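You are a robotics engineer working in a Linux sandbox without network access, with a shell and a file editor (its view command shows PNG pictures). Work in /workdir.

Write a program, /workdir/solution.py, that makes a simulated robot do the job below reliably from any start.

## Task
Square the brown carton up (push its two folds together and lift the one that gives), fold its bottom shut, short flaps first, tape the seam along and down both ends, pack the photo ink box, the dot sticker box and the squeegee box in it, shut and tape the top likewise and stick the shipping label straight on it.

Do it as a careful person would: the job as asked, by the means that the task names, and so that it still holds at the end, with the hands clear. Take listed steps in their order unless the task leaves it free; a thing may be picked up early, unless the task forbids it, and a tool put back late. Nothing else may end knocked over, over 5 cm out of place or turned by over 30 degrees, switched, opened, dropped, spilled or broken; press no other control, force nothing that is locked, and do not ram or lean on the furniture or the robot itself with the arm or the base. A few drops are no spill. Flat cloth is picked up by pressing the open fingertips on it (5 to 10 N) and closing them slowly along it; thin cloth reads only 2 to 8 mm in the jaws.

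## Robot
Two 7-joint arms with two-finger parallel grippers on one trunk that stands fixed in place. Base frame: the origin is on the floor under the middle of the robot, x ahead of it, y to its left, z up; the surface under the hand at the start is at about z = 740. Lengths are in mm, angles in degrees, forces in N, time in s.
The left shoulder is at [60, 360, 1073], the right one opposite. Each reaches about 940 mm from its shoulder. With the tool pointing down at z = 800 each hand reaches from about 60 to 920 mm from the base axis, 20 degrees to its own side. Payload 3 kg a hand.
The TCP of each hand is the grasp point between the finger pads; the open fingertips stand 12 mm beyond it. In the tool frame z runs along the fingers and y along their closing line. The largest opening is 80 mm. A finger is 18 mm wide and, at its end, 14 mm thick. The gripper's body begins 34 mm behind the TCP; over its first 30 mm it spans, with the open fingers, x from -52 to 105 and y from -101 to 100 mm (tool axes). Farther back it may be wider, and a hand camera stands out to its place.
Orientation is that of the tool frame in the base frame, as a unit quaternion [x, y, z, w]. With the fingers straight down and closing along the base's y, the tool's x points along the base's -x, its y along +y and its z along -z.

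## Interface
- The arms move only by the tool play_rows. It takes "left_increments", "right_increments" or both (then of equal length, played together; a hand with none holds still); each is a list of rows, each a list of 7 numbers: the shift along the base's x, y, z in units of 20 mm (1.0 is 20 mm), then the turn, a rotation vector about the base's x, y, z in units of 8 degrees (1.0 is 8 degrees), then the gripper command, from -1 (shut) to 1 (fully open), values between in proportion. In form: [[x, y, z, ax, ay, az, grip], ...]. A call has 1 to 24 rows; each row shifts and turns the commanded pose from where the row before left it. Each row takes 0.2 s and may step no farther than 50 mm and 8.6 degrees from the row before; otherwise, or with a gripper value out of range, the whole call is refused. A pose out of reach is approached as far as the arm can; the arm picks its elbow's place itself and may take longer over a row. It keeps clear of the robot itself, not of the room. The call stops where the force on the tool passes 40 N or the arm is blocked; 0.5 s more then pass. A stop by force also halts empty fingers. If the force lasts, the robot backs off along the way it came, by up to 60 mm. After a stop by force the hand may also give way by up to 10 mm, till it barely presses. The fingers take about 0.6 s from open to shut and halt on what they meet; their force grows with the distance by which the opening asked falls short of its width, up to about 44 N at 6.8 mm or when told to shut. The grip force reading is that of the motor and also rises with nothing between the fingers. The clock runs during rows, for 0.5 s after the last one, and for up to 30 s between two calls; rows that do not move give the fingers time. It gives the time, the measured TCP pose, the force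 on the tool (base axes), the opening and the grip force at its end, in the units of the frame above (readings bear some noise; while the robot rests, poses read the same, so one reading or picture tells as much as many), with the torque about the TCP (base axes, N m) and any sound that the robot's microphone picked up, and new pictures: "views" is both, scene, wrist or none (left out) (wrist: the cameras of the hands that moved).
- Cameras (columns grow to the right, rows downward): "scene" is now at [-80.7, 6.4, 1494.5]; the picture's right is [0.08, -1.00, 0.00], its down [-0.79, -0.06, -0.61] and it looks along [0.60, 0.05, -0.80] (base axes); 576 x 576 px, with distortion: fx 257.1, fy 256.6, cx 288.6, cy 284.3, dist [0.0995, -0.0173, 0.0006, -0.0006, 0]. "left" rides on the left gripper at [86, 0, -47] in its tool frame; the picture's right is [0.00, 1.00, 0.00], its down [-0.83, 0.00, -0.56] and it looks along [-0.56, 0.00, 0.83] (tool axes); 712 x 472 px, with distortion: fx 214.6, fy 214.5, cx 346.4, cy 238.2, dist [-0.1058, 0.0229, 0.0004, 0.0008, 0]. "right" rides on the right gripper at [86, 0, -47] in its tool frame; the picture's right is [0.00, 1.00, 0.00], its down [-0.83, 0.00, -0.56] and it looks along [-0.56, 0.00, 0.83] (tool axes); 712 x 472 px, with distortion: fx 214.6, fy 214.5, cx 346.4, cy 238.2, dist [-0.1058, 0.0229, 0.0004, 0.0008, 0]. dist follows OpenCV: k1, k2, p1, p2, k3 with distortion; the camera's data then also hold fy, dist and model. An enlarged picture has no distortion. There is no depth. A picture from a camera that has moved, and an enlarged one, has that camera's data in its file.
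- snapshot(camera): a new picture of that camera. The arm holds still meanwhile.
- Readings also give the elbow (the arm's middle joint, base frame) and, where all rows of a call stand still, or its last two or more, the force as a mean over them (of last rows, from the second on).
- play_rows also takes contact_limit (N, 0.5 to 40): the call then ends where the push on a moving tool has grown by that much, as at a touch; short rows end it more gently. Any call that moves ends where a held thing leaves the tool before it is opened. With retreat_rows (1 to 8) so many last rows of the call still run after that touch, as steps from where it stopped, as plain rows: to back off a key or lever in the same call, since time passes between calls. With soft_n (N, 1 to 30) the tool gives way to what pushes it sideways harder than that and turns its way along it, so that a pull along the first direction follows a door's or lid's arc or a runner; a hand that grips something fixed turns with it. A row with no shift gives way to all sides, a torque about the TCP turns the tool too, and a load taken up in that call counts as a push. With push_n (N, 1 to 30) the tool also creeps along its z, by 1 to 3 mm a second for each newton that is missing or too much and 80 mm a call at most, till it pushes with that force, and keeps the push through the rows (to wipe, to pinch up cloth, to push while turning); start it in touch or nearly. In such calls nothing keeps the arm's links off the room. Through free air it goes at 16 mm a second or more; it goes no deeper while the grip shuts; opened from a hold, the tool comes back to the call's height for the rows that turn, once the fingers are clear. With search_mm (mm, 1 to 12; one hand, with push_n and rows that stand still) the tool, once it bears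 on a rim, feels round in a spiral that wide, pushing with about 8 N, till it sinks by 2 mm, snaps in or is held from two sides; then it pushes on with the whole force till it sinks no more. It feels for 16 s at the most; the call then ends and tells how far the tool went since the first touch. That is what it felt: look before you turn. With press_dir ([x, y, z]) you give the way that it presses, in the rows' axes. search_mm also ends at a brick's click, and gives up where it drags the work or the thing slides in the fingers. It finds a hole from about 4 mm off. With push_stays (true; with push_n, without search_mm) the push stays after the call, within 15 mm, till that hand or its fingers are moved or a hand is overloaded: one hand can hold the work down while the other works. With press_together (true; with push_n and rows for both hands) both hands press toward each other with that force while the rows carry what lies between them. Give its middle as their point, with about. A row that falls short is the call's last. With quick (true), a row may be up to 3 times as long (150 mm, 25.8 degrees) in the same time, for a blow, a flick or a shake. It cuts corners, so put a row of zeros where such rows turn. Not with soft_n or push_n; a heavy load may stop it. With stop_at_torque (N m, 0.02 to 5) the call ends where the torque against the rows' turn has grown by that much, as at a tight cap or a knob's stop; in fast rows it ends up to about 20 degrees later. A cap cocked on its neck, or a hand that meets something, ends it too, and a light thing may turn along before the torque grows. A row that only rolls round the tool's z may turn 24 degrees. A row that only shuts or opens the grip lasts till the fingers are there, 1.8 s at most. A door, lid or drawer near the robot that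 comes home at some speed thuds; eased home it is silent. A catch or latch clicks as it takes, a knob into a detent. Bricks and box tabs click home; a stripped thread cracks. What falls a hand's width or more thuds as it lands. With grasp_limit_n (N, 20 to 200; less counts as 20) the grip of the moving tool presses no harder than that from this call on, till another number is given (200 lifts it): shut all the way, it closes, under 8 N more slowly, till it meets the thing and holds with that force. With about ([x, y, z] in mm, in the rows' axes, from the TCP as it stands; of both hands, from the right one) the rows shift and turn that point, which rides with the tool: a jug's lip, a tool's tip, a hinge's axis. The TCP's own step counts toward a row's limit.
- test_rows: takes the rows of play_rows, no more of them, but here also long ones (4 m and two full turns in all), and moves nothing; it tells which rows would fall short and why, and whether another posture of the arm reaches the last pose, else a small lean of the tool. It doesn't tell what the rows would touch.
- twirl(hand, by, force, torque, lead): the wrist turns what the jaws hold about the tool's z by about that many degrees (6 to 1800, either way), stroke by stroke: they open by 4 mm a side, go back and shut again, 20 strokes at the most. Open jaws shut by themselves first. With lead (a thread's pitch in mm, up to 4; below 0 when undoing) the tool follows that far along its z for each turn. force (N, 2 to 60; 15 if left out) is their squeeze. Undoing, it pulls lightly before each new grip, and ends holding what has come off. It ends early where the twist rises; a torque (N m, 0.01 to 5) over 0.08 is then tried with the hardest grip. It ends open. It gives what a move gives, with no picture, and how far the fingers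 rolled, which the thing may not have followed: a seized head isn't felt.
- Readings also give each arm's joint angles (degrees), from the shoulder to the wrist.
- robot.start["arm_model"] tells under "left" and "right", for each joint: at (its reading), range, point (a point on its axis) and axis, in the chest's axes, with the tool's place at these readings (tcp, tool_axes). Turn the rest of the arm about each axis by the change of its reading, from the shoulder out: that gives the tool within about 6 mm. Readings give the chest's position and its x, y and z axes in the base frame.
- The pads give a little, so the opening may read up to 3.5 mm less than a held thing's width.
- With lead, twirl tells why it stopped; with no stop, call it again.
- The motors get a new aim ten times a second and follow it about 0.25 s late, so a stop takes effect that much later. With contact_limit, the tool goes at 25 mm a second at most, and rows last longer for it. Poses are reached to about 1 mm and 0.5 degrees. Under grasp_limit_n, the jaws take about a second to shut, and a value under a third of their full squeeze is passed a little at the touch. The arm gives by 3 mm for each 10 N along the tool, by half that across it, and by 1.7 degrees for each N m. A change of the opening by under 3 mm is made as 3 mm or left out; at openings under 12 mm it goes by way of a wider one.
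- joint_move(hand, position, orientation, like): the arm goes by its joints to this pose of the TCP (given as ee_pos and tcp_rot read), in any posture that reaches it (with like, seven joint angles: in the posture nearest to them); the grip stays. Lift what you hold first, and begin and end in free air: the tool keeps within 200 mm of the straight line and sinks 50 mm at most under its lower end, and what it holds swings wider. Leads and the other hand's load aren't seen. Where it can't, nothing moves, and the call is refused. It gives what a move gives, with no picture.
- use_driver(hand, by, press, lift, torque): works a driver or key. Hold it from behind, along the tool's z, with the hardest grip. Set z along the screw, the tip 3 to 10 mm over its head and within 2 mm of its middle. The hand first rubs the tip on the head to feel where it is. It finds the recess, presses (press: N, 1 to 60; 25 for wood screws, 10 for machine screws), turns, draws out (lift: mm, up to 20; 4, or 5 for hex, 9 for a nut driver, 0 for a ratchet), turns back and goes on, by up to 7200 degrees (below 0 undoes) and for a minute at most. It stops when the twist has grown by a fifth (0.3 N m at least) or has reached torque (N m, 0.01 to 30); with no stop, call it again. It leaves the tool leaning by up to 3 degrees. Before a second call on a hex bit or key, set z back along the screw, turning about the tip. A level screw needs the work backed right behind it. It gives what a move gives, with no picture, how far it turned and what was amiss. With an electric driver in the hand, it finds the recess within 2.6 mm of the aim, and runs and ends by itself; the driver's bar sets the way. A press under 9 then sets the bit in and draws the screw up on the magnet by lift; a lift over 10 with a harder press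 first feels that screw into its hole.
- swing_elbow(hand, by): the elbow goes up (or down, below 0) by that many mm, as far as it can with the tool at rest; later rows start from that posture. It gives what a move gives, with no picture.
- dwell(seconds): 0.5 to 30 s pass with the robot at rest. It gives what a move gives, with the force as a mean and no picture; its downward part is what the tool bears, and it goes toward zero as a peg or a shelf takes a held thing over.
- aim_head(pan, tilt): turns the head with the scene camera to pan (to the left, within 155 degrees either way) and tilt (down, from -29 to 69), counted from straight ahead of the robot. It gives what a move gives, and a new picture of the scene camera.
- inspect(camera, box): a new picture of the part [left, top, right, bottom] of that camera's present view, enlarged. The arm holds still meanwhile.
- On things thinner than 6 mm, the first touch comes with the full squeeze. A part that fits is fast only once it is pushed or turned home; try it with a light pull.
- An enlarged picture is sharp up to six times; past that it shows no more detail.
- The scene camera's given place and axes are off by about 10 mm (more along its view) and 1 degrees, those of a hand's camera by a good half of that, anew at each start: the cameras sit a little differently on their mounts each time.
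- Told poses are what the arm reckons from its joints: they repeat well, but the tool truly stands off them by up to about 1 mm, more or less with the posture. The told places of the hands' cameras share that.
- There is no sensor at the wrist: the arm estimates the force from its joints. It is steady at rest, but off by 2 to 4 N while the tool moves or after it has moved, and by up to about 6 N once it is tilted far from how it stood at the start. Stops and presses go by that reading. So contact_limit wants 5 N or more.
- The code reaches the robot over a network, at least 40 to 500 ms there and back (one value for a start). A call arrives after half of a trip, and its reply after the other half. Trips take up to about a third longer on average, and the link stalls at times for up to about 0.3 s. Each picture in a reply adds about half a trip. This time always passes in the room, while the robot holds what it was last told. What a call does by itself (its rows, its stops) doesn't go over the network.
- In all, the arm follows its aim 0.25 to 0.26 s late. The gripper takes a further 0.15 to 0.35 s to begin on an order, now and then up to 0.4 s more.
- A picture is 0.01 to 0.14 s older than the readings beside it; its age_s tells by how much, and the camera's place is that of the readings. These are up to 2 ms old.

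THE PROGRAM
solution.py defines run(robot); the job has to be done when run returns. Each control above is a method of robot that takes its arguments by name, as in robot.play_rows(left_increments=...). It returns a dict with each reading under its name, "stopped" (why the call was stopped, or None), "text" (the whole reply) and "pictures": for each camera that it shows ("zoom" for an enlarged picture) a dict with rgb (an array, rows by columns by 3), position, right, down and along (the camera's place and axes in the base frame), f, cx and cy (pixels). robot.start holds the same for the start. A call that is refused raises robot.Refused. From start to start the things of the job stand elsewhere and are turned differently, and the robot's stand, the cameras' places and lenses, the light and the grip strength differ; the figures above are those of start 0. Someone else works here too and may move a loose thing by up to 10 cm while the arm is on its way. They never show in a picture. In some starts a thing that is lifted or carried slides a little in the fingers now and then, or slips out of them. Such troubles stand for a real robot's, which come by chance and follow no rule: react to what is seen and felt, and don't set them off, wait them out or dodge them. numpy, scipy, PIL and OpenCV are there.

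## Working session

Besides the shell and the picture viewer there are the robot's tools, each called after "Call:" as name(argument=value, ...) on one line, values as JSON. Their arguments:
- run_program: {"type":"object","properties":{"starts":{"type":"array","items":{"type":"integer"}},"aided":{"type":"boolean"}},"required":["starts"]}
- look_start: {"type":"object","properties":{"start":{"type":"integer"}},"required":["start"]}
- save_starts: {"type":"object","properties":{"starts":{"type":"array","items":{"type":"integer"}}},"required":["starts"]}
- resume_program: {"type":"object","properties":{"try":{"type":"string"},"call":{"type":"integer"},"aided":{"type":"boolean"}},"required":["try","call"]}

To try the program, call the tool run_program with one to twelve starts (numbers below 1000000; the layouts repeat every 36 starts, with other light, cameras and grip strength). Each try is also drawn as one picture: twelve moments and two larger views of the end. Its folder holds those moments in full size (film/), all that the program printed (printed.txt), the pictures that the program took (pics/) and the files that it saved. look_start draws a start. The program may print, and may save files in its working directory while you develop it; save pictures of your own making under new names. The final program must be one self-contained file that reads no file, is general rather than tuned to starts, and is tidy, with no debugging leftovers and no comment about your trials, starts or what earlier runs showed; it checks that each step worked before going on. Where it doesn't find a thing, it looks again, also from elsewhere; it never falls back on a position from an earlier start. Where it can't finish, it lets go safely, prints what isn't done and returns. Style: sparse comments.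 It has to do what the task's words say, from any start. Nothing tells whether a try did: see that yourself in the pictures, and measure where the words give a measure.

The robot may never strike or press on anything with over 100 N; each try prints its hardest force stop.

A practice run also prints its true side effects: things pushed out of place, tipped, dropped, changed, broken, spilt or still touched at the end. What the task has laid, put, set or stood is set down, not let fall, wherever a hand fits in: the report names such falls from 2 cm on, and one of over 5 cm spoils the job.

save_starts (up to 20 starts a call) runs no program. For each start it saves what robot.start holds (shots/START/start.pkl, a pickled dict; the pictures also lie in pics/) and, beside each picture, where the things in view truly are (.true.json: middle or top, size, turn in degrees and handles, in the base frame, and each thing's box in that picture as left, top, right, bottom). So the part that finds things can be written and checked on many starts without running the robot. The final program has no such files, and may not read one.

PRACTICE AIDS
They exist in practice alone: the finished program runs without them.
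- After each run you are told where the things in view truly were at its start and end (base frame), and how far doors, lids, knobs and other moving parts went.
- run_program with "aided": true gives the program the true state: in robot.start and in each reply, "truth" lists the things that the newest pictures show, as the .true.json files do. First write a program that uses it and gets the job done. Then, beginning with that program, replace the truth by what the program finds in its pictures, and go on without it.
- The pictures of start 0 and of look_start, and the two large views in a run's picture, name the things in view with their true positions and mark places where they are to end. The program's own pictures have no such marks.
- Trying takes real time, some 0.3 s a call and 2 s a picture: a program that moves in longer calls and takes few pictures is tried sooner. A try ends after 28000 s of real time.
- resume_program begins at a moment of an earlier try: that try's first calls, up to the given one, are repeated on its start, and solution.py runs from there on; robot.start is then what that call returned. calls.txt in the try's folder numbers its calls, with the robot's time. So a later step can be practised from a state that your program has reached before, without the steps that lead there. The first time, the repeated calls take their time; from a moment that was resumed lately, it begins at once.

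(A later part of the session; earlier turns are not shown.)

```bash
cd /workdir && cat src/40_job.py && cat dev/sim.py
```

```text
# --- The job ---
class Job:
    """The steps of the job, and what is known of the table and the things on it."""
    def __init__(self,robot):
        self.bot=Bot(robot); self.eye=Eye(self.bot)
        self.corner=self.along=self.back=None; self.carton=self.goal=None
        self.gun=self.gun_home=self.gun_rest=None; self.grip=self.held=self.label_side=None
        self.views=[]; self.blocks={}; self.packed={}; self.troubles=0; self.taped=set()
    def place(self,along,back): return self.corner+self.along*along+self.back*back
    def area(self,step): return np.array([self.place(along,back) for along in range(20,980,step) for back in range(0,490,step)])
    def outward(self,spot): return bearing(spot-self.bot.arm['left'].points[1])
    def find_table(self,view):
        """Finds the table, and with it the wall and the leaflets that stand before the wall."""
        self.corner,yaw=table_corner(view); self.along,self.back=heading(yaw),heading(yaw+90)
        slope=self.back*sin(20)+Z*cos(20); face=np.cross(self.along,slope)
        self.bot.room=[Box(self.place(0,900)+Z*600,np.column_stack([self.along,self.back,Z]),(2000,200,900)),
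                       Box(self.place(850,485)+slope*140-face*100,np.column_stack([self.along,slope,face]),(700,140,100))]
    @property
    def ceiling(self): return max(self.carton.ceiling,TABLE+LABEL_HEIGHT+50) if self.carton else TABLE+210
    def others(self,but=None): return [box for thing in (*self.blocks.values(),self.gun) if thing is not but for box in thing.boxes()]
    def choose(self,wish,carton_at,steps_of,overhang=15,turns=(0,),passing=()):
        """The carton nearest to a wished place that the hands can work on, clear of everything else and of passing hands."""
        best=None; things=self.others()
        shifts=sorted(itertools.product(range(-120,46,15),range(-60,46,15),turns),key=lambda s:norm(vec(*s)*(1,1,3)))
        for shift in shifts:
            value=-norm(vec(*shift)*(1,1,3))/15
            if best and value<=best[0]: break
            k=carton_at(self.place(*np.add(wish,shift[:2]))); k.yaw+=shift[2]; steps=steps_of(k); foot=k.outline()
            value+=min(0,self.bot.spare(steps)-25)+min(0,((foot-self.corner)@self.back).min()+overhang)
            if best and value<=best[0]: continue
            low=[pose for step in steps for pose in step.values() if pose[0][2]<TABLE+200]
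            gap=min(room(foot,things),clearance(low,things),clearance(passing,[k.bulk()]))
            value+=min(0,gap-12)*0.7
            if not best or value>best[0]: best=value,k
        return best[1]
    def taping_place(self,stance,flaps=(0,0,0,0)):
        def steps(k):
            work=long_steps(k)+tape_steps(k,Gun.GRIP)
            if stance=='upright': return work+[clamp_hands(k.middle+Z*70,k.yaw,180,-46,-30)]
            return work+[pinch_hands(k.like(skew=a)) for a in (90,133)]+[short_hands(k,-25,58),clamp_hands(k.middle+Z*100,k.yaw,0,46,-20)]
        return self.choose((340,165),lambda spot:Carton(spot,self.outward(spot)-19,stance,90,flaps),steps)
    def packing_place(self):
        def steps(k): return [flare_hands(k,long,a) for long in (0,1) for a in (-8,90,118)]+[short_hands(k,-98,20),clamp_hands(k.middle+Z*85,k.yaw,180,-36,-20)]
        return self.choose((410,120),lambda spot:Carton(spot,self.outward(spot)-5,'upright',90),steps,turns=(0,-8))

    # --- Looking ---
    def tour(self):
        """Views of the work area: first with the hands aside, then from each hand's camera in two places."""
        bot,eye=self.bot,self.eye; bot.ready([ASIDE],self.ceiling)
        yield [eye.zoom(self.place(300,220),400),eye.zoom(self.place(720,240),280)]+[eye.snapshot(h) for h in HANDS]
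        for h,along,angles in (('left',200,(-80,-60,-100)),('left',300,(5,-15,25)),('right',330,(95,75,115)),('right',480,(10,30,-10))):
            distance=max(330,self.ceiling-TABLE+80)
            poses=(camera_hand(self.place(along,back),heading(angle),20,distance) for back in (170,230,110) for angle in angles)
            plan,pose=bot.best((([{**ASIDE,h:pose}],pose) for pose in poses),self.ceiling)
            if plan.score>3:
                bot.enter(plan); bot.go({h:pose})
                yield [eye.snapshot(h)]
    def survey(self):
        """Finds the table and the things, and from them how the cameras sit."""
        self.carton=None; self.find_table(self.eye.head); views=sum(self.tour(),[]); area=self.area(12)
        match=self.eye.calibrate(scan(Carton(self.corner,0),views[:1],area,bearing(self.along)+np.arange(-90,90,6)),views)
        expect(match.sure,'the carton is not in view'); things=[match.thing]
        for thing in [Block(name,self.corner,0) for name in ITEMS]+[Feeder('label feeder',self.corner,0),Gun(self.corner,0)]:
            match=search(thing,views,area,np.arange(0,thing.PERIOD,12))
            expect(match.sure,f'the {thing.name} is not in view'); things.append(match.thing)
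        fit(things,views,(5,3,3),self.eye.mounts); self.find_table(views[0])
        self.carton,*blocks,self.gun=things; self.blocks={block.name:block for block in blocks}
    def seek(self,shapes,views):
        """The thing in whichever of these shapes it is now, anywhere on the table; None if the views don't tell."""
        match=max((refine(shape,views,12) for shape in shapes),key=lambda match:match.value)
        if not match.sure or match.belied>4:
            match=max([match]+[search(shape,views,self.area(12),shape.yaw+shape.PERIOD*np.linspace(-0.5,0.5,31)) for shape in shapes],key=lambda match:match.value)
        return match.thing if match.sure else None
    def look(self,thing):
        """Looks at a thing, and tells whether it is about where it was. Where the arms hide it, nothing changes."""
        was=thing.like(); self.views=self.eye.views(thing); match=locate(thing,self.views)
        expect(not match.wrong,f'the {thing.name} is not where it should be')
        if match.sure: vars(thing).update(vars(match.thing))
        return thing.near(was)
    def hover(self,thing,steps_of,later_of=lambda:None):
        """Brings the hands to the first step of their work on a thing, looking on the way; anew if it has moved meanwhile."""
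        for _ in range(4):
            self.bot.approach(steps_of(),self.ceiling,later_of())
            if self.look(thing):
                self.bot.go(steps_of()[0])
                if thing is self.carton and thing.skew>10 or self.look(thing): return
        raise Trouble(f'the {thing.name} does not stay in its place')
    def close_in(self,step):
        expect(not self.bot.go(step,step=15,contact_limit=12),'something is in the way of the fingers')

    # --- Nudging things ---
    def stroke(self,thing,touches,shift):
        """Sets shut fingertips on one of these points, on or beside a thing, and moves them level by a shift. False if no hand gets there."""
        bot=self.bot; fixed=self.others(thing)+self.carton.plates()+bot.room; was=thing.like(); found=[]
        for h,point,twist,tilt in itertools.product(HANDS,touches,(0,-25,25,-50,50,-80,80),(0,15,30,42,50)):
            R=lean(heading(bearing(point-bot.arm[h].points[1])+twist),tilt,False)
            poses=[tip(point+shift*x+Z*z,R) for x,z in ((0,50),(0,5),(0,-3),(1,-3),(1,50))]; steps=[{h:pose} for pose in poses]
            reach=bot.spare(steps); gap=clearance(poses+[shifted(poses[2],shift*x) for x in (0.33,0.67)],fixed) if reach>3 else 0
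            if gap>3: found.append((min(reach,25)+min(gap,20)-abs(tilt-15)/5-abs(twist)/20-norm(point-touches[0])/5,steps))
        found.sort(key=lambda x:-x[0])
        plan,steps=bot.best((([{**ASIDE,**steps[0]}]+steps[1:],steps) for _,steps in found[:16]),self.ceiling,5)
        if not plan or plan.score<0: return False
        bot.enter(plan); expect(self.look(thing),f'the {thing.name} has moved')
        steps=[{h:shifted(pose,thing.middle-was.middle) for h,pose in step.items()} for step in steps]
        bot.go(steps[0]); bot.settle(steps[1],step=15); bot.go(steps[2],step=4); bot.go(steps[3],step=10); bot.go(steps[4],step=20)
        return True
    def free_shifts(self,thing,way,far,spread):
        """Shifts that bring a thing against nothing else, those that get it farthest along a way first."""
        fixed=self.others(thing)+self.carton.plates()+self.bot.room; points=thing.outline()
        shifts=[heading(bearing(way)+angle)*far*x for angle in range(-spread,spread+1,20) for x in (1,0.7,0.45)]
        return [s for s in sorted(shifts,key=lambda s:-s@way) if room(points+s,fixed)>8 and room(points+s/2,fixed)>0]
    def tow(self,thing,touches,shifts):
        """Presses on top of a thing that the hands can't get round, and draws it by the first of these shifts that a hand can make."""
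        for shift in shifts:
            if self.stroke(thing,touches,shift):
                thing.middle=thing.middle+shift; self.look(thing)
                return True
        return False

    # --- Squaring and folding ---
    def drag(self):
        """Draws the flat carton to a clear place."""
        k=self.carton; bot=self.bot
        goal=self.goal=self.choose((360,130),lambda spot:Carton(spot,bearing(self.along)),fold_steps,50,(0,-6,-12))
        if k.near(goal): return
        self.hover(k,lambda:[drag_hands(k,50),drag_hands(k,20),drag_hands(goal,20)])
        bot.go(drag_hands(k,20),step=8); bot.go(drag_hands(goal,20),step=15,swing=3); bot.go(drag_hands(goal,90))
        k.middle,k.yaw=goal.middle,goal.yaw; self.look(k)
        expect(k.near(goal,25,8),'the flat carton did not come along')

    def open_up(self):
        """Pushes the two folds together and lifts the right one, at first by little so that it gives before the whole carton tilts."""
        k=self.carton; bot=self.bot; self.goal=k.like(middle=k.middle-k.left*80,skew=41); z=(0,0.8,-0.6,1.4)[self.troubles%4]
        self.hover(k,lambda:[fold_hands(k,2,-12,25)]+fold_steps(k))
        bot.settle(fold_hands(k,2,-12,4),step=10); bot.go(fold_hands(k,2,-4,z),step=4); slack=bot.squeeze(k.left); bot.go(fold_hands(k,2,4,z),step=3)
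        lift=[fold_hands(k,a,s,z) for a,s in zip((2,3,4,5,6,6,6,6,6,6,6,6),(4,4,4,5,5,6,7,8,9,10,10,10))]
        lift+=[fold_hands(k,a) for a in (7,8,9,10.5,12,14,16,18,20,22.5,25,28,31,33,33)]
        bot.play(lift)
        if bot.squeeze(k.left)-slack>15:
            bot.play(lift[::-1]); bot.go(fold_hands(k,2,-12,1),step=6); raise Trouble('the fold did not give')
        bot.play([fold_hands(k,a) for a in 33+59*ease(15)])
        bot.play(right_only(fold_hands(k,a,0,lag=True)['right'] for a in 92-62*ease(10)))
        bot.go(dict(left=(bot.aim['left'][0]+k.left*40+Z*120,lean(-k.left,10),50),right=shifted(bot.aim['right'],Z*30-k.left*3)))
        k.middle,k.skew=k.middle-k.left*80,41; self.look(k)
        expect(k.skew>25,'the carton stayed flat')

    def stand(self):
        """Takes the carton by its upper bottom flap and stands it bottom up."""
        k=self.carton; bot=self.bot
        goal=self.goal=self.choose((375,150),lambda spot:k.like(middle=spot,stance='inverted',skew=k.skew+6),lambda c:[pinch_hands(c),pinch_hands(c,34,55,55)],0)
        def path():
            rise=150*sin(k.skew)+7; grasp=k.middle-k.left*75*cos(k.skew)-k.far*102+Z*rise,frame(k.far,k.left),60
            hang=goal.middle+goal.far*(rise/2+6)+Z*228,spin(goal.yaw-k.yaw)@turn(k.left,90)@grasp[1],0
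            return right_only([shifted(grasp,Z*10-k.far*70),grasp,shifted(grasp,Z*120,0),shifted(hang,Z*44),hang])
        self.hover(k,lambda:[dict(path()[0],left=ASIDE['left'])]+path()[1:]); steps=path()
        bot.go(steps[1],step=20); bot.grip('right',0)
        expect(0.8<bot.width('right')<8,'the flap is not in the fingers')
        bot.go(steps[2],step=30); bot.go(steps[3]); bot.go(steps[4],step=12,contact_limit=12)
        bot.grip('right',50); bot.go(dict(right=shifted(bot.aim['right'],Z*90)))
        self.carton=goal; self.look(goal)

    def square(self):
        """Pinches both long flaps, carries the carton to the taping place and shears it past square, so that it springs back square."""
        k=self.carton; bot=self.bot; goal=self.goal=self.taping_place('inverted')
        def sheared(skew,*args): return pinch_hands(goal.like(skew=skew),*args)
        def partway(x): return k.like(middle=k.middle+(goal.middle-k.middle)*x,yaw=k.yaw+(goal.yaw-k.yaw)*x,skew=k.skew+(92-k.skew)*x)
        self.hover(k,lambda:[pinch_hands(k,34,55,55),pinch_hands(k),sheared(92),sheared(135),sheared(92,40,60,100)])
        bot.go(pinch_hands(k,34,0,55),step=25); bot.go(pinch_hands(k,12,0,55)); bot.go(pinch_hands(k,12),step=10); bot.go(pinch_hands(k),hold=1)
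        expect(all(0.8<bot.width(h)<8 for h in HANDS),'a flap is not in the fingers')
        bot.play([pinch_hands(partway(x),0,4*min(1,4*x,4-4*x)) for x in ease(14)])
        bot.play([sheared(a) for a in 92+43*ease(9)]); bot.play([sheared(a) for a in 135-43*ease(9)])
        bot.go(sheared(92,40)); bot.go(sheared(92,40,60,100))
        self.carton=goal; self.look(goal)
        expect(abs(goal.skew-90)<7,'the carton is not square')

    def fold_short(self):
        """Folds both short flaps at once and past flat, so that they stay low."""
        k=self.carton; bot=self.bot
        arc=[(-25,58),(-16,58),(-4,56),(8,52),(20,45),(30,35),(36,22),(38,8),(36,-4),(32,-13),(28,-19),(25,-22)]
        if k.flaps[:2].min()<-8: arc=sagged([(-98,20),(-86,20),(-76,30),(-61,44),(-43,53)],k.flaps[:2].min())+arc
        back=[(25,-15),(25,0),(25,20),(20,50),(10,90),(0,110)]
        self.hover(k,lambda:[short_hands(k,*p) for p in arc[::3]+back[-1:]])
        bot.play([short_hands(k,*p) for p in arc[1:]]); bot.play([short_hands(k,*p) for p in back])
        k.flaps[:2]=65; self.look(k)
        expect(k.flaps[:2].min()>40,'a short flap still stands')

    def fold_long(self):
        """The right hand holds the short flaps flush for the far flap, then folds the near one. The left ends holding both."""
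        k=self.carton; bot=self.bot; far,near=long_arc(k.flaps[2]),long_arc(k.flaps[3])
        self.hover(k,lambda:long_steps(k),lambda:tape_steps(k,Gun.GRIP))
        if k.flaps[2:].max()<20: bot.go(dict(right=hold_hand(k,-21)),step=25)
        bot.play([dict(left=far_hand(k,*p)) for p in far[1:]])
        bot.go(dict(left=far_hand(k,38,-6),right=hold_hand(k,100)))
        bot.go(dict(right=near_hand(k,near[0][0]+5,95))); k.flaps[:3]=90; self.look(k)
        bot.go(dict(right=near_hand(k,*near[0])))
        bot.play(right_only(near_hand(k,*p) for p in near[1:]+[(38,-3)]))
        k.flaps[3]=90; self.look(k)
        bot.go(dict(left=shifted(far_hand(k,38,33),0,70))); bot.go(dict(left=straddle_hand(k,33))); bot.go(dict(left=straddle_hand(k,-6)),step=15)
        bot.go(dict(right=shifted(near_hand(k,60,150),-k.left*80))); self.look(k)
        expect(k.flaps[2:].min()>75,'a long flap is not down')
import glob,sys,os
exec(compile(''.join(open(f).read() for f in sorted(glob.glob('/workdir/src/*.py')))+open('/workdir/dev/harness.py').read(),'all','exec'))
LAYOUTS=json.load(open('/workdir/dev/layouts.json'))
np.set_printoptions(precision=1,suppress=True,linewidth=200)
class Fake:
    class Refused(Exception): pass
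    def __init__(s,n):
        s.start=pickle.load(open('/workdir/shots/%d/start.pkl'%n,'rb')); s.arm={h:Arm(s.start['arm_model'][h],np.array(s.start['chest position']),SIDE[h]) for h in HANDS}
        s.q={h:np.array(s.start[h+'_joint angles'])[None] for h in HANDS}; s.g={h:80 for h in HANDS}; s.t=0
        s.cmd={h:[x[0] for x in s.arm[h].forward(s.q[h])[:2]] for h in HANDS}; s.start=dict(s.start,**s.read()); s.job=None; s.reset()
    def reset(s): s.mg=99; s.gap=99; s.err=0; s.near=(99,''); s.jm=0; s.scores=[]
    def read(s):
        o={'t':s.t,'stopped':None,'text':''}
        for h in HANDS: o.update({h+'_ee_pos':list(s.cmd[h][0]),h+'_tcp_rot':list(Rotation.from_matrix(s.cmd[h][1]).as_quat()),h+'_wrist_force':[0,0,0],h+'_grip_width':s.g[h],h+'_grip_force':25,h+'_joint angles':list(s.q[h][0])})
        return o
    def play_rows(s,**kw):
        rows={h:np.array(kw[h+'_increments']) for h in HANDS if h+'_increments' in kw}; n=len(next(iter(rows.values())))
        for i in range(n):
            for h in rows:
                r=rows[h][i]; assert norm(r[:3])<=2.5 and norm(r[3:6])<=8.6/8,'step %s'%r
                p,R=s.cmd[h]; s.cmd[h]=p+r[:3]*20,Rotation.from_rotvec(np.radians(r[3:6]*8)).as_matrix()@R; s.g[h]=(r[6]+1)*40
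                s.q[h],e,st=s.arm[h].solve(s.cmd[h],s.q[h],3); s.err=max(s.err,e[0]); s.mg=min(s.mg,s.arm[h].comfort(s.q[h],st)[0])
                if (i%2 or i==n-1) and s.cmd[h][0][2]<960:
                    P=hand_points((*s.cmd[h],s.g[h])); s.near=min(s.near,(P[-len(PALM):,2].min()-TABLE,h[0]+'table'))
                    for b in s.job.blocks.values():
                        if b.name!=s.skip and norm(b.middle-s.cmd[h][0])<260: s.near=min(s.near,(b.box().distance(P).min(),h[0]+b.name[:3]))
                    if s.skip!='gun' and h=='right': s.near=min(s.near,(min(b.distance(P).min() for b in s.job.gun.boxes()),'gun'))
            s.t+=0.2
            if i%2 or i==n-1: s.gap=min(s.gap,apart(*[s.arm[h].balls(s.arm[h].forward(s.q[h])) for h in HANDS])*1.5+10)
        s.t+=0.8; return s.read()
    def joint_move(s,hand,position,orientation,like):
        s.q[hand]=np.array(like)[None]; s.cmd[hand]=vec(*position),Rotation.from_quat(orientation).as_matrix(); s.t+=4; s.jm+=1; return s.read()
Eye=lambda bot:None
Job.look=Job.shows_inside=lambda *a:True
Job.look_at_grip=lambda s:None
class Blind:
    def __getattr__(s,k): return lambda *a,**kw:[]
Eye=lambda bot:Blind()
def locate(thing,views): return Match(thing,100,100,0,np.zeros(3))
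def fake(n,steps=None,verbose=True):
    r=Fake(n); job=r.job=Job(r); bot=job.bot; fill(job,LAYOUTS[n%36]); out=[]
    enter=bot.enter
    def loud(plan):
        r.scores.append('%.0f'%plan.score+('' if plan.score>=2.5 else '(%.0f,%.0f)'%tuple(w.score for w in plan.ways.values()))); plan.score=max(plan.score,0); enter(plan)
    bot.enter=loud; pick=job.pick; restage=job.restage; rake=job.tow
    def picking(h,block,*a): r.skip=block.name; pick(h,block,*a)
    def restaging(block,k): r.scores.append('(re:'+block.name[:3]); return restage(block,k)
    def raking(block,*t): r.skip=block.name; a=block.middle; ok=rake(block,*t); r.scores.append('(rake%s'%rr([(block.middle-a)@job.along,(block.middle-a)@job.back])); return ok
    job.pick=picking; job.restage=restaging; job.tow=raking; job.taped=type('S',(set,),dict(remove=lambda s,x:None))()
    globals()['expect']=lambda c,why:c or 'fingers' in why or 'bear' in why or r.scores.append('(FAIL '+why)
    for name in steps or STEPS:
        r.reset(); r.skip='gun' if 'gun' in name or name=='tape' else None; t0=time.time()
        try: getattr(job,name)()
        except Exception as e: out.append('%s ABORT %r'%(name,e)); verbose and traceback.print_exc(); break
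        bad=r.mg<4 or r.gap<10 or r.err>5 or r.near[0]<(-2 if name=='open_up' else 3) or any('(' in x and x!='2(' and not(name=='flare' and x[:2]=='2(') for x in r.scores)
        line='%s[%s m%.0f g%.0f e%.0f %s%.0f j%d]'%(name,' '.join(r.scores),r.mg,r.gap,r.err,r.near[1],r.near[0],r.jm)
        if verbose: print('%s t%.0f cpu%.1f'%(line,r.t,time.time()-t0),rr(r.q['left'][0]),rr(r.q['right'][0]))
        if bad: out.append(line)
        if name in ('drag','stand','square','flip','slide') and os.environ.get('AT'): d=job.carton.middle-job.corner; out.append('%s%d,%d,%d'%(name[:2],d@job.along,d@job.back,job.carton.yaw))
    return out,job
def setup(n):
    r=Fake(n); job=r.job=Job(r); bot=job.bot; fill(job,LAYOUTS[n]); r.skip=None; return job,bot
def revive(run,n):
    S=pickle.load(open('/workdir/runs/%s/step%03d.pkl'%(run,n),'rb')); job,bot=setup(0); r=bot.robot; L=S['last']
    job.__dict__.update(thaw(S['job'])); furnish(job); bot.arm['right'].load=S['load']
    for h in HANDS: r.q[h]=np.array(L[h+'_joint angles'])[None]; r.cmd[h]=[x[0] for x in r.arm[h].forward(r.q[h])[:2]]; r.g[h]=L[h+'_grip_width']
    bot.last=r.read(); bot.aim={h:bot.pose(h)[:2]+S['aim'][h][2:] for h in HANDS}; return job,bot
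def limits(bot,h,poses,q=None):
    arm=bot.arm[h]
    if q is None:
        Q=arm.postures(poses[0],bot.joints(h)); _,sc,tr=arm.follow(poses,Q); q=Q[np.minimum(sc,bot.free(tr)).argmax()]
    q=q[None]; w={}
    for i,p in enumerate(poses):
        q,e,st=arm.solve(p,q,2); el=st[2][0,3]; m=np.minimum(q-arm.low,arm.high-q)[0]
        for k,v in [('q%d'%(j+1),m[j]) for j in range(7)]+[('elz',(el[2]-930)/5),('pole',(norm(el[:2]-(-110,0))-160)/3),('room',bot.free(arm.balls(st)[:,None])[0]),('err',99 if e[0]<5 else -50)]:
            w[k]=min(w.get(k,(999,)),(v,i))
    return ' '.join('%s:%.0f@%d%%'%(k,v,100*i/len(poses)) for k,(v,i) in sorted(w.items(),key=lambda x:x[1])[:3] if v<25)
NAMES='l3 l3 l3 l4 l4 l4 l5 l5 l5b l5b l6 l6 l7 l7 l7 h h h h cam blk'.split()
def pair(a,b):
    d=(norm(a[:,:,None]-b[:,None])-Arm.RADII[:,None]-Arm.RADII)[:,:-4,:-4]; i,j,k=np.unravel_index(d.argmin(),d.shape)
    return '%.0f@%d%%:%s-%s'%(d.min(),100*i/len(a),NAMES[j],NAMES[k])
if __name__=='__main__' and 'LIB' not in globals():
    if len(sys.argv)==2: fake(int(sys.argv[1]))
    else:
        from multiprocessing import Pool
        ns=list(range(36)) if sys.argv[1]=='all' else [int(a) for a in sys.argv[1].split(',')]
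        def one(n): return fake(n,STEPS[:int(sys.argv[2])+1],False)[0]
        for n,o in zip(ns,Pool(2).map(one,ns,1)): print(n,rr(LAYOUTS[n]['corner'][:2]),*o)
```

```bash
cd /workdir && cat src/50_tape.py && cat src/00_base.py && cat dev/final.py
```

```text
    # --- Taping ---
    def gun_holds(self,*guns):
        """Grasps at the end of the handle that reach the gun in all these places, the best first."""
        found=[]
        for along,tilt,roll in itertools.product((-30,-42,-51),(25,35,45),(0,-8,-15,-22,-28)):
            how=along,tilt,False,roll,-roll/3; holds=[gun.grasp(*how) for gun in guns]; spare=self.bot.spare(right_only(holds))
            if spare>6 and hand_points(holds[0])[:,2].min()>TABLE+3.5: found.append((min(spare,25)+roll/2+along/4,how))
        return [how for _,how in sorted(found,reverse=True)]
    def move_gun(self,goal):
        """Slides the gun along the table by its handle."""
        gun=self.gun; bot=self.bot; holds=self.gun_holds(gun,goal); expect(holds,'the tape gun is out of reach')
        def path():
            a,b=gun.grasp(*holds[0]),goal.grasp(*holds[0])
            return right_only([shifted(a,-60*a[1][:,2]),a,shifted(b,0,0),shifted(b,-60*b[1][:,2])])
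        self.hover(gun,path); steps=path(); self.gun_home=self.gun_home or gun.like()
        self.close_in(steps[1]); bot.grip('right',0); expect(bot.width('right')>15,'the handle is not in the fingers')
        bot.go(steps[2],step=12); bot.grip('right',60); bot.go(steps[3])
        gun.middle,gun.yaw=goal.middle,goal.yaw; self.look(gun)
    def take_gun(self):
        bot=self.bot; gun=self.gun; self.look(gun)
        if bot.arm['right'].spare(gun.grasp())<12:
            nearer=(gun.like(middle=gun.middle-(self.along*0.5+self.back*0.87)*pull) for pull in range(10,400,10))
            self.move_gun(next(g for g in nearer if bot.arm['right'].spare(g.grasp())>25))
        def path():
            grasp=gun.grasp(); back=heading(gun.yaw)
            return right_only([shifted(grasp,Z*60-back*15),shifted(grasp,Z*30),grasp,shifted(grasp,Z*30,0),shifted(grasp,Z*280-back*120,0)])
        self.hover(gun,path); steps=path(); self.gun_home,self.gun_rest=self.gun_home or gun.like(),gun.like()
        bot.go(steps[1]); self.close_in(steps[2]); bot.grip('right',0)
        expect(19<bot.width('right')<26,'the handle is not in the fingers')
        self.hold_gun(Gun.GRIP); bot.go(steps[3],step=4); bot.go(steps[4],step=30)
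    def hold_gun(self,grip):
        self.grip=grip
        self.bot.arm['right'].load=(np.array([Gun.ROLL,Gun.ROLLER])-grip[0])@grip[1] if grip else Arm.EMPTY
    def look_at_grip(self):
        held=HeldGun(self.bot.pose('right'),self.grip); views=self.eye.views(held,40)
        match=max((refine(held,views,reach) for reach in (12,30)),key=lambda match:match.value)
        expect(not match.wrong,'the tape gun has turned in the fingers')
        if match.sure: self.hold_gun(match.thing.grip)
    def roll(self,*keys):
        """Rolls through keys of (run, pitch, press, pry, drag)."""
        poses=[]
        for a,b in zip(keys,keys[1:]):
            n=int(max(abs(b[0]-a[0])/(3.5 if 108<abs(a[0]+b[0])/2<129 else 9),abs(b[1]-a[1])/5))+1
            poses+=[roller_hand(self.carton,self.grip,*(vec(*a)+(vec(*b)-a)*i/n)) for i in range(1,n+1)]
        self.bot.play(right_only(poses))
    def carry_gun(self,*places,**options):
        for where in places: self.bot.go(dict(right=gun_hand(self.carton,self.grip,*where)),**options)
    def lay_strip(self):
        """One strip: up the right end, along the seam and down the left end, where it is torn off."""
        bot=self.bot; k=self.carton; pry=np.interp(bot.last['right_grip_force'],(22,36),(5,0))
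        self.carry_gun((-150,20,92)); self.carry_gun((-135,-55,92),hold=2); hanging,shut=bot.force('right')[2],bot.width('right')
        self.roll((-181,92,-6,0,0),(-180,92,0,0,0),(-179.5,92,3,0,0),(-179,92,6,0,0),(-179,92,6,0.4*pry,1),(-179,92,6,0.8*pry,2),(-128.5,92,6,1.1*pry,2))
        self.roll((-128.5,92,6,1.1*pry),(-118,87,6-pry,pry),(-108.5,80,9-3*pry,0.7*pry),(-104,80,12-3*pry,0.4*pry),(-100,80,15,0.3*pry))
        for _ in range(6):
            stalled=bot.width('right')>shut+0.6; lack=-12 if stalled else min(12,15-(bot.force('right')[2]-hanging))
            if abs(lack)<3: break
            self.grip=self.grip[0]+vec(0.3*lack,0,0),self.grip[1]; bot.go(dict(right=roller_hand(k,self.grip,-100,80,15,0.3*pry)),hold=2)
        expect(abs(lack)<8,'the roller does not bear on the seam')
        self.roll((-100,80,15,0.3*pry),(-40,80,15,0))
        bot.go(dict(left=straddle_hand(k,25))); bot.go(dict(left=beside_hand(k,20))); bot.go(dict(left=beside_hand(k,-8)),step=8)
        self.roll((-40,80,15),(60,79,15),(100,77,14),(108.5,76,11))
        corner=[(119,9,75),(124,9,73),(130,11,68),(135,13,60),(137,11,52),(137,8,44),(137,5,36),(136,1,29),(133,-2,24),(128,-3,24),(124,-3,24),(120,-3,24),(117,-3,24),(115,-3,24,-0.5*pry)]
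        bot.play(right_only(gun_hand(k,self.grip,*where) for where in corner))
        self.roll((134,24,8,-0.6*pry),(143,24,8,-0.9*pry),(180,24,8,-1.1*pry))
        self.carry_gun((140,-45,32),(195,-10,55),(170,70,75),swing=6)
    def tape(self):
        """Lays the strip and, however that ends, takes both hands off the carton."""
        bot=self.bot; k=self.carton
        bot.ready(tape_steps(k,self.grip),self.ceiling); self.look_at_grip()
        try: self.lay_strip()
        finally:
            roller=HeldGun(bot.aim['right'],self.grip).at(Gun.ROLLER)-k.at(0,0)
            if roller[2]<60: bot.go(dict(right=shifted(bot.aim['right'],Z*(70-roller[2])+k.left*20*np.sign(roller@k.left))),step=20)
            self.carry_gun((0,90,85),swing=6)
            bot.go(dict(left=shifted(bot.aim['left'],Z*33))); bot.go(dict(left=shifted(beside_hand(k,100),k.left*130)))
    def park_gun(self):
        bot=self.bot; axes=spin(self.gun.yaw)
        rest=self.gun.middle+Z*29+axes@self.grip[0],axes@self.grip[1],0; over=shifted(rest,Z*110-axes[:,0]*40)
        bot.ready(right_only([shifted(rest,Z*250-axes[:,0]*120),over,rest]),self.ceiling)
        bot.go(dict(right=over)); bot.go(dict(right=shifted(rest,Z*40)),step=25); bot.go(dict(right=rest),step=8,contact_limit=8)
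        bot.grip('right',60); self.hold_gun(None); bot.go(dict(right=shifted(over,0,60)))
    def check_tape(self):
        """Looks for tape on three stretches of the seam and on both end walls."""
        k=self.carton
        self.bot.ready([both(lambda h:camera_hand(k.at(108*SIDE[h],0,-30),-k.left*SIDE[h],50,230))],self.ceiling)
        self.look(k)
        stretches=[([k.at(along,across) for along in range(first,first+61,10) for across in (-10,10)],Z) for first in (-98,-30,38)]
        stretches+=[([k.at(108.5*end,across,-down) for down in range(8,45,6) for across in (-10,10)],k.left*end) for end in (-1,1)]
        self.taped.remove(k.stance)
        for points,normal in stretches:
            expect(max(shares(self.views,np.array(points),normal,lambda tone:tone[:,0]-tone[:,1]>0.78),default=1)>0.75,'the tape does not cover the seam and both ends')
        self.taped.add(k.stance)
    def return_gun(self):
        gun,home=self.gun,self.gun_home; self.look(gun)
        if gun.near(home,15,8): return
        goals=(home.like(middle=home.middle+(gun.middle-home.middle)*x) for x in np.linspace(0,1,11))
        self.move_gun(next((goal for goal in goals if self.gun_holds(gun,goal)),home))
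        expect(gun.near(home,45,25),'the tape gun is not back in its place')
"""Squares up a flat carton, tapes its bottom, packs it, tapes its top and labels it.

Things are found by fitting their outlines to the pictures, and all moves are laid out in their frames.
A pose is (place, axes, opening) in the base frame, and a step is a dict of poses by hand. Units are mm, degrees and N."""
import contextlib
import copy
import functools
import itertools
import cv2
import numpy as np
from scipy.spatial.transform import Rotation

TABLE=740.0
HANDS=('left','right')
OTHER={'left':'right','right':'left'}
SIDE={'left':1,'right':-1}
Z=np.array([0.0,0.0,1.0])

class Trouble(Exception):
    """A step did not go as planned."""

def expect(condition,otherwise):
    if not condition: raise Trouble(otherwise)

# --- Geometry ---
def vec(*values): return np.array(values,float)
def norm(v,axis=-1): return np.linalg.norm(v,axis=axis)
def unit(v): return np.asarray(v,float)/norm(v)
def sin(a): return np.sin(np.radians(a))
def cos(a): return np.cos(np.radians(a))
def heading(a): return vec(cos(a),sin(a),0)
def bearing(v): return float(np.degrees(np.arctan2(v[1],v[0])))
def wrap(a,period=360): return (a+period/2)%period-period/2
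def squared(a): return a-wrap(a,90)
def turn(axis,angle): return Rotation.from_rotvec(unit(axis)*np.radians(angle)).as_matrix()
def spin(a): return np.array([[cos(a),-sin(a),0],[sin(a),cos(a),0],[0,0,1]])
def on_table(p): return vec(p[0],p[1],TABLE)

def frame(z,x):
    z=unit(z); x=unit(x-z*np.dot(x,z))
    return np.column_stack([x,np.cross(z,x),z])

def lean(toward,angle,camera_low=True):
    """Fingers down and tipped toward a level direction, closing across it."""
    x=toward*cos(angle)+Z*sin(angle)
    return frame(toward*sin(angle)-Z*cos(angle),-x if camera_low else x)

def tip(point,R,opening=0):
    """The pose whose lowest fingertip corner is level with the point."""
    return point-12*R[:,2]+Z*(9*abs(R[2,0])+(opening/2+14)*abs(R[2,1])),R,opening

def shifted(pose,by,opening=None): return pose[0]+by,pose[1],pose[2] if opening is None else opening

def ease(n):
    k=np.arange(n); speed=np.minimum(1,np.minimum((k+1)/2,(n-k-0.5)/2.5))
    return np.cumsum(speed)/speed.sum()

class Glide:
    """A straight move; the tool's z swings the short way and the tool rolls about it."""
    def __init__(self,a,b,long_way=False):
        self.p,self.R,self.shift,self.opening=a[0],a[1],b[0]-a[0],b[2]
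        axis=np.cross(a[1][:,2],b[1][:,2])
        self.swing=axis/(norm(axis)+1e-12)*np.arctan2(norm(axis),a[1][:,2]@b[1][:,2])
        self.roll=bearing((Rotation.from_rotvec(self.swing).as_matrix()@a[1]).T@b[1][:,0])
        if long_way: self.roll-=360*np.sign(self.roll)
    def at(self,k): return self.p+self.shift*k,Rotation.from_rotvec(self.swing*k).as_matrix()@self.R@spin(self.roll*k),self.opening
    def steps(self,mm,degrees): return max(norm(self.shift)/mm,np.hypot(self.roll,np.degrees(norm(self.swing)))/degrees)

class Box:
    SIGNS=np.array(list(itertools.product((-1,1),repeat=3)))
    def __init__(self,middle,axes,half): self.middle,self.axes,self.half=middle,axes,np.asarray(half,float)
    def corners(self): return self.middle+(Box.SIGNS*self.half)@self.axes.T
    def surface(self): return self.middle+shell(-self.half,self.half,20)@self.axes.T
    def distance(self,points):
        q=abs((points-self.middle)@self.axes)-self.half
        return norm(np.maximum(q,0))+np.minimum(q.max(-1),0)

def room(points,boxes): return min(box.distance(points).min() for box in boxes)

def disc(middle,radius,half): return np.array([middle+radius*heading(a)+Z*z for a in range(0,360,15) for z in (-half,half)])

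def shell(low,high,pitch):
    axes=[np.linspace(a,b,int((b-a)/pitch)+2) for a,b in zip(low,high)]
    points=np.stack(np.meshgrid(*axes),-1).reshape(-1,3)
    return points[((points==low)|(points==high)).any(1)]

# --- Arms ---
FINGER=shell((-9,0,-37),(9,1,12),7)
PALM=np.vstack([shell((-21,-101,-100),(21,101,-35),12),shell((-31,-45,-110),(31,45,-70),15),shell((-52,-15,-85),(-30,15,-48),10),
                shell((75,-14,-85),(105,14,-56),10),shell((21,-6,-80),(75,6,-62),12),
                [44*heading(a)-Z*z for a in range(0,360,20) for z in range(110,230,15)]])

def hand_points(pose):
    finger=FINGER.copy(); finger[:,1]=pose[2]/2+finger[:,1]*np.interp(finger[:,2],[-37,12],[25,14])
    return pose[0]+np.vstack([finger,finger*(1,-1,1),PALM])@pose[1].T

def clearance(poses,boxes):
    points=np.vstack([np.zeros((0,3))]+[hand_points(pose) for pose in poses]); gap=40
    for box in boxes:
        near=points[abs((points-box.middle)@box.axes[:,2])<box.half[2]+gap]
        gap=box.distance(near).min(initial=gap)
    return gap
"""Formats src/*.py into solution.py."""
import ast,glob,io,re,sys,tokenize,functools
WIDTH=120
src=''.join(open(f).read() for f in sorted(glob.glob('/workdir/src/*.py')))
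marked=re.sub(r'(?m)^( *)# (.*)$',lambda m:'%s__comment__(%r)'%m.groups(),src)
class U(ast._Unparser):
    def visit_Call(s,n):
        if len(n.args)==1 and not n.keywords and isinstance(n.args[0],ast.GeneratorExp):
            s.set_precedence(ast._Precedence.ATOM,n.func); s.traverse(n.func); s.traverse(n.args[0])
        else: super().visit_Call(n)
    def visit_BoolOp(s,n):
        op=s.boolops[type(n.op).__name__]; pr=s.boolop_precedence[op]
        def one(v): s.set_precedence(ast._Precedence.NOT,v); s.traverse(v)
        with s.require_parens(pr,n): s.interleave(lambda:s.write(' %s '%op),one,n.values)
    def visit_Constant(s,n):
        if isinstance(n.value,float): s.write(repr(n.value).replace('e-0','e-'))
        else: super().visit_Constant(n)
def ex(n,bare=False):
    if bare and isinstance(n,ast.Tuple) and len(n.elts)>1: return ', '.join(ex(e) for e in n.elts)
    u=U()
    if isinstance(n,(ast.Yield,ast.YieldFrom)): u.set_precedence(ast._Precedence.YIELD,n)
    return u.visit(n)
def breaks(text):
    """For each column: kind of break before it, and bracket events."""
    toks=[t for t in tokenize.generate_tokens(io.StringIO(text).readline) if t.string.strip()]; cost={}; ev={}; instr=0; lam=0
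    for i,t in enumerate(toks):
        c=t.start[1]; p=toks[i-1] if i else None
        if t.type==tokenize.FSTRING_END: instr-=1; continue
        if not instr and p:
            spaced=p.end[1]<c
            if p.string==',' and spaced: cost[c]=2
            elif t.string=='for': cost[c]=1
            elif t.string in('if','else'): cost[c]=3
            elif t.string in('or','and'): cost[c]=4
            elif t.string in('+','-','&','|') and spaced and toks[i+1].start[1]>t.end[1]: cost[c]=6
            elif t.string in('*','/','@') and spaced and toks[i+1].start[1]>t.end[1]: cost[c]=10
            elif p.string in '([{' and t.string not in ')]}': cost[c]=-1
        if t.type==tokenize.FSTRING_START: instr+=1
        elif not instr and t.type==tokenize.OP and t.string in '([{': ev[c]=1
        elif not instr and t.type==tokenize.OP and t.string in ')]}': ev[c]=-1
    return cost,ev
def layout(text,ind,header,free=0):
    cost,ev=breaks(text)
    @functools.cache
    def go(at,col,stack):
        if col+len(text)-at<=WIDTH: return 0,(' '*col+text[at:],)
        best=(1e9,()); st=list(stack)
        for c in range(at,at+WIDTH-col+2):
            if c>at and c in cost and st and col+len(text[at:c].rstrip())<=WIDTH:
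                s2=list(st); k=cost[c]
                if k<0: s2[-1]=col+(8 if header and not at else 4); k=14
                k+=25+9*(len(st)-free)+6*(len(text)-c<12)+max(0,s2[-1]-ind-36)*0.5-(c-at)*0.02
                a,rest=go(c,s2[-1],tuple(s2))
                if a+k<best[0]: best=a+k,(' '*col+text[at:c].rstrip(),)+rest
            if ev.get(c)==1: st.append(col+c-at+1)
            elif ev.get(c)==-1: st.pop()
        return best
    return go(0,ind,())
out=[]
def line(ind,head,value='',tail=''):
    a=layout(head+value+tail,ind,tail==':'); b=layout(head+'('+value+')'+tail,ind,tail==':',1) if value else (1e9,)
    best=a if a[0]<=b[0]+3 or a[0]==0 else b
    assert best[0]<1e9,head+value
    out.extend(best[1])
def blank(n):
    while out and not out[-1]: out.pop()
    out.extend(['']*n)
def comment(n): return isinstance(n,ast.Expr) and isinstance(n.value,ast.Call) and getattr(n.value.func,'id','')=='__comment__'
def doc(n): return isinstance(n,ast.Expr) and isinstance(n.value,ast.Constant) and isinstance(n.value.value,str)
def prose(text,ind,first='',each=''):
    import textwrap
    for i,para in enumerate(text.split('\n\n')):
        if i: out.append('')
        out.extend(textwrap.wrap((first if not i else '')+' '.join(para.split()),WIDTH-3,initial_indent=' '*ind+each,subsequent_indent=' '*ind+each))
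def block(body,ind,owner=None):
    defs=(ast.FunctionDef,ast.ClassDef)
    for i,n in enumerate(body):
        p=body[i-1] if i else None; gap=1 if ind else 2
        if p is not None:
            if comment(p): blank(1 if p.value.args[0].value.startswith('---') else 0)
            elif isinstance(n,defs) or isinstance(p,defs) or comment(n): blank(0 if doc(p) and isinstance(owner,ast.FunctionDef) else gap)
            elif doc(p) and not isinstance(owner,ast.FunctionDef) or isinstance(p,(ast.Import,ast.ImportFrom)) and (not isinstance(n,(ast.Import,ast.ImportFrom)) or n.names[0].name=='cv2'): blank(1)
        stmt(n,ind)
def stmt(n,ind,word='if'):
    T=type(n).__name__
    if comment(n): prose(n.value.args[0].value,ind,each='# ')
    elif doc(n):
        k=len(out); prose(n.value.value,ind,'"""')
        if len(out)==k+1: out[-1]+='"""'
        else: out.append(' '*ind+'"""')
    elif T=='FunctionDef':
        for d in n.decorator_list: line(ind,'@'+ex(d))
        line(ind,'def %s(%s)'%(n.name,ex(n.args)),'',':'); block(n.body,ind+4,n)
    elif T=='ClassDef': line(ind,'class '+n.name+('(%s)'%', '.join(map(ex,n.bases)) if n.bases else '')+':'); block(n.body,ind+4,n)
    elif T in('If','While','For'):
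        if T=='For': line(ind,'for %s in '%ex(n.target,True),ex(n.iter),':')
        else: line(ind,(word if T=='If' else 'while')+' ',ex(n.test),':')
        block(n.body,ind+4)
        if T=='If' and len(n.orelse)==1 and isinstance(n.orelse[0],ast.If): stmt(n.orelse[0],ind,'elif')
        elif n.orelse: line(ind,'else:'); block(n.orelse,ind+4)
    elif T=='With': line(ind,'with '+', '.join(map(ex,n.items))+':'); block(n.body,ind+4)
    elif T=='Try':
        line(ind,'try:'); block(n.body,ind+4)
        for h in n.handlers: line(ind,'except '+ex(h.type)+(' as '+h.name if h.name else '')+':'); block(h.body,ind+4)
        if n.finalbody: line(ind,'finally:'); block(n.finalbody,ind+4)
    elif T=='Assign': line(ind,''.join(ex(t,True)+' = ' for t in n.targets),ex(n.value,True))
    elif T=='AugAssign': line(ind,'%s %s= '%(ex(n.target),U.binop[type(n.op).__name__]),ex(n.value,True))
    elif T=='Return' and n.value: line(ind,'return ',ex(n.value,True))
    elif T=='Expr' and isinstance(n.value,ast.Yield): line(ind,'yield ',ex(n.value.value,True))
    else: line(ind,U().visit(n).strip())
block(ast.parse(marked).body,0)
text='\n'.join(out)+'\n'
def norm_(s):
    t=ast.parse(s)
    for n in ast.walk(t):
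        if doc(n): n.value.value=' '.join(n.value.value.split())
    return ast.dump(t)
assert norm_(text)==norm_(src)
open(sys.argv[1] if len(sys.argv)>1 else '/workdir/solution.py','w').write(text); print(len(out),'lines',len(text),'chars')
```

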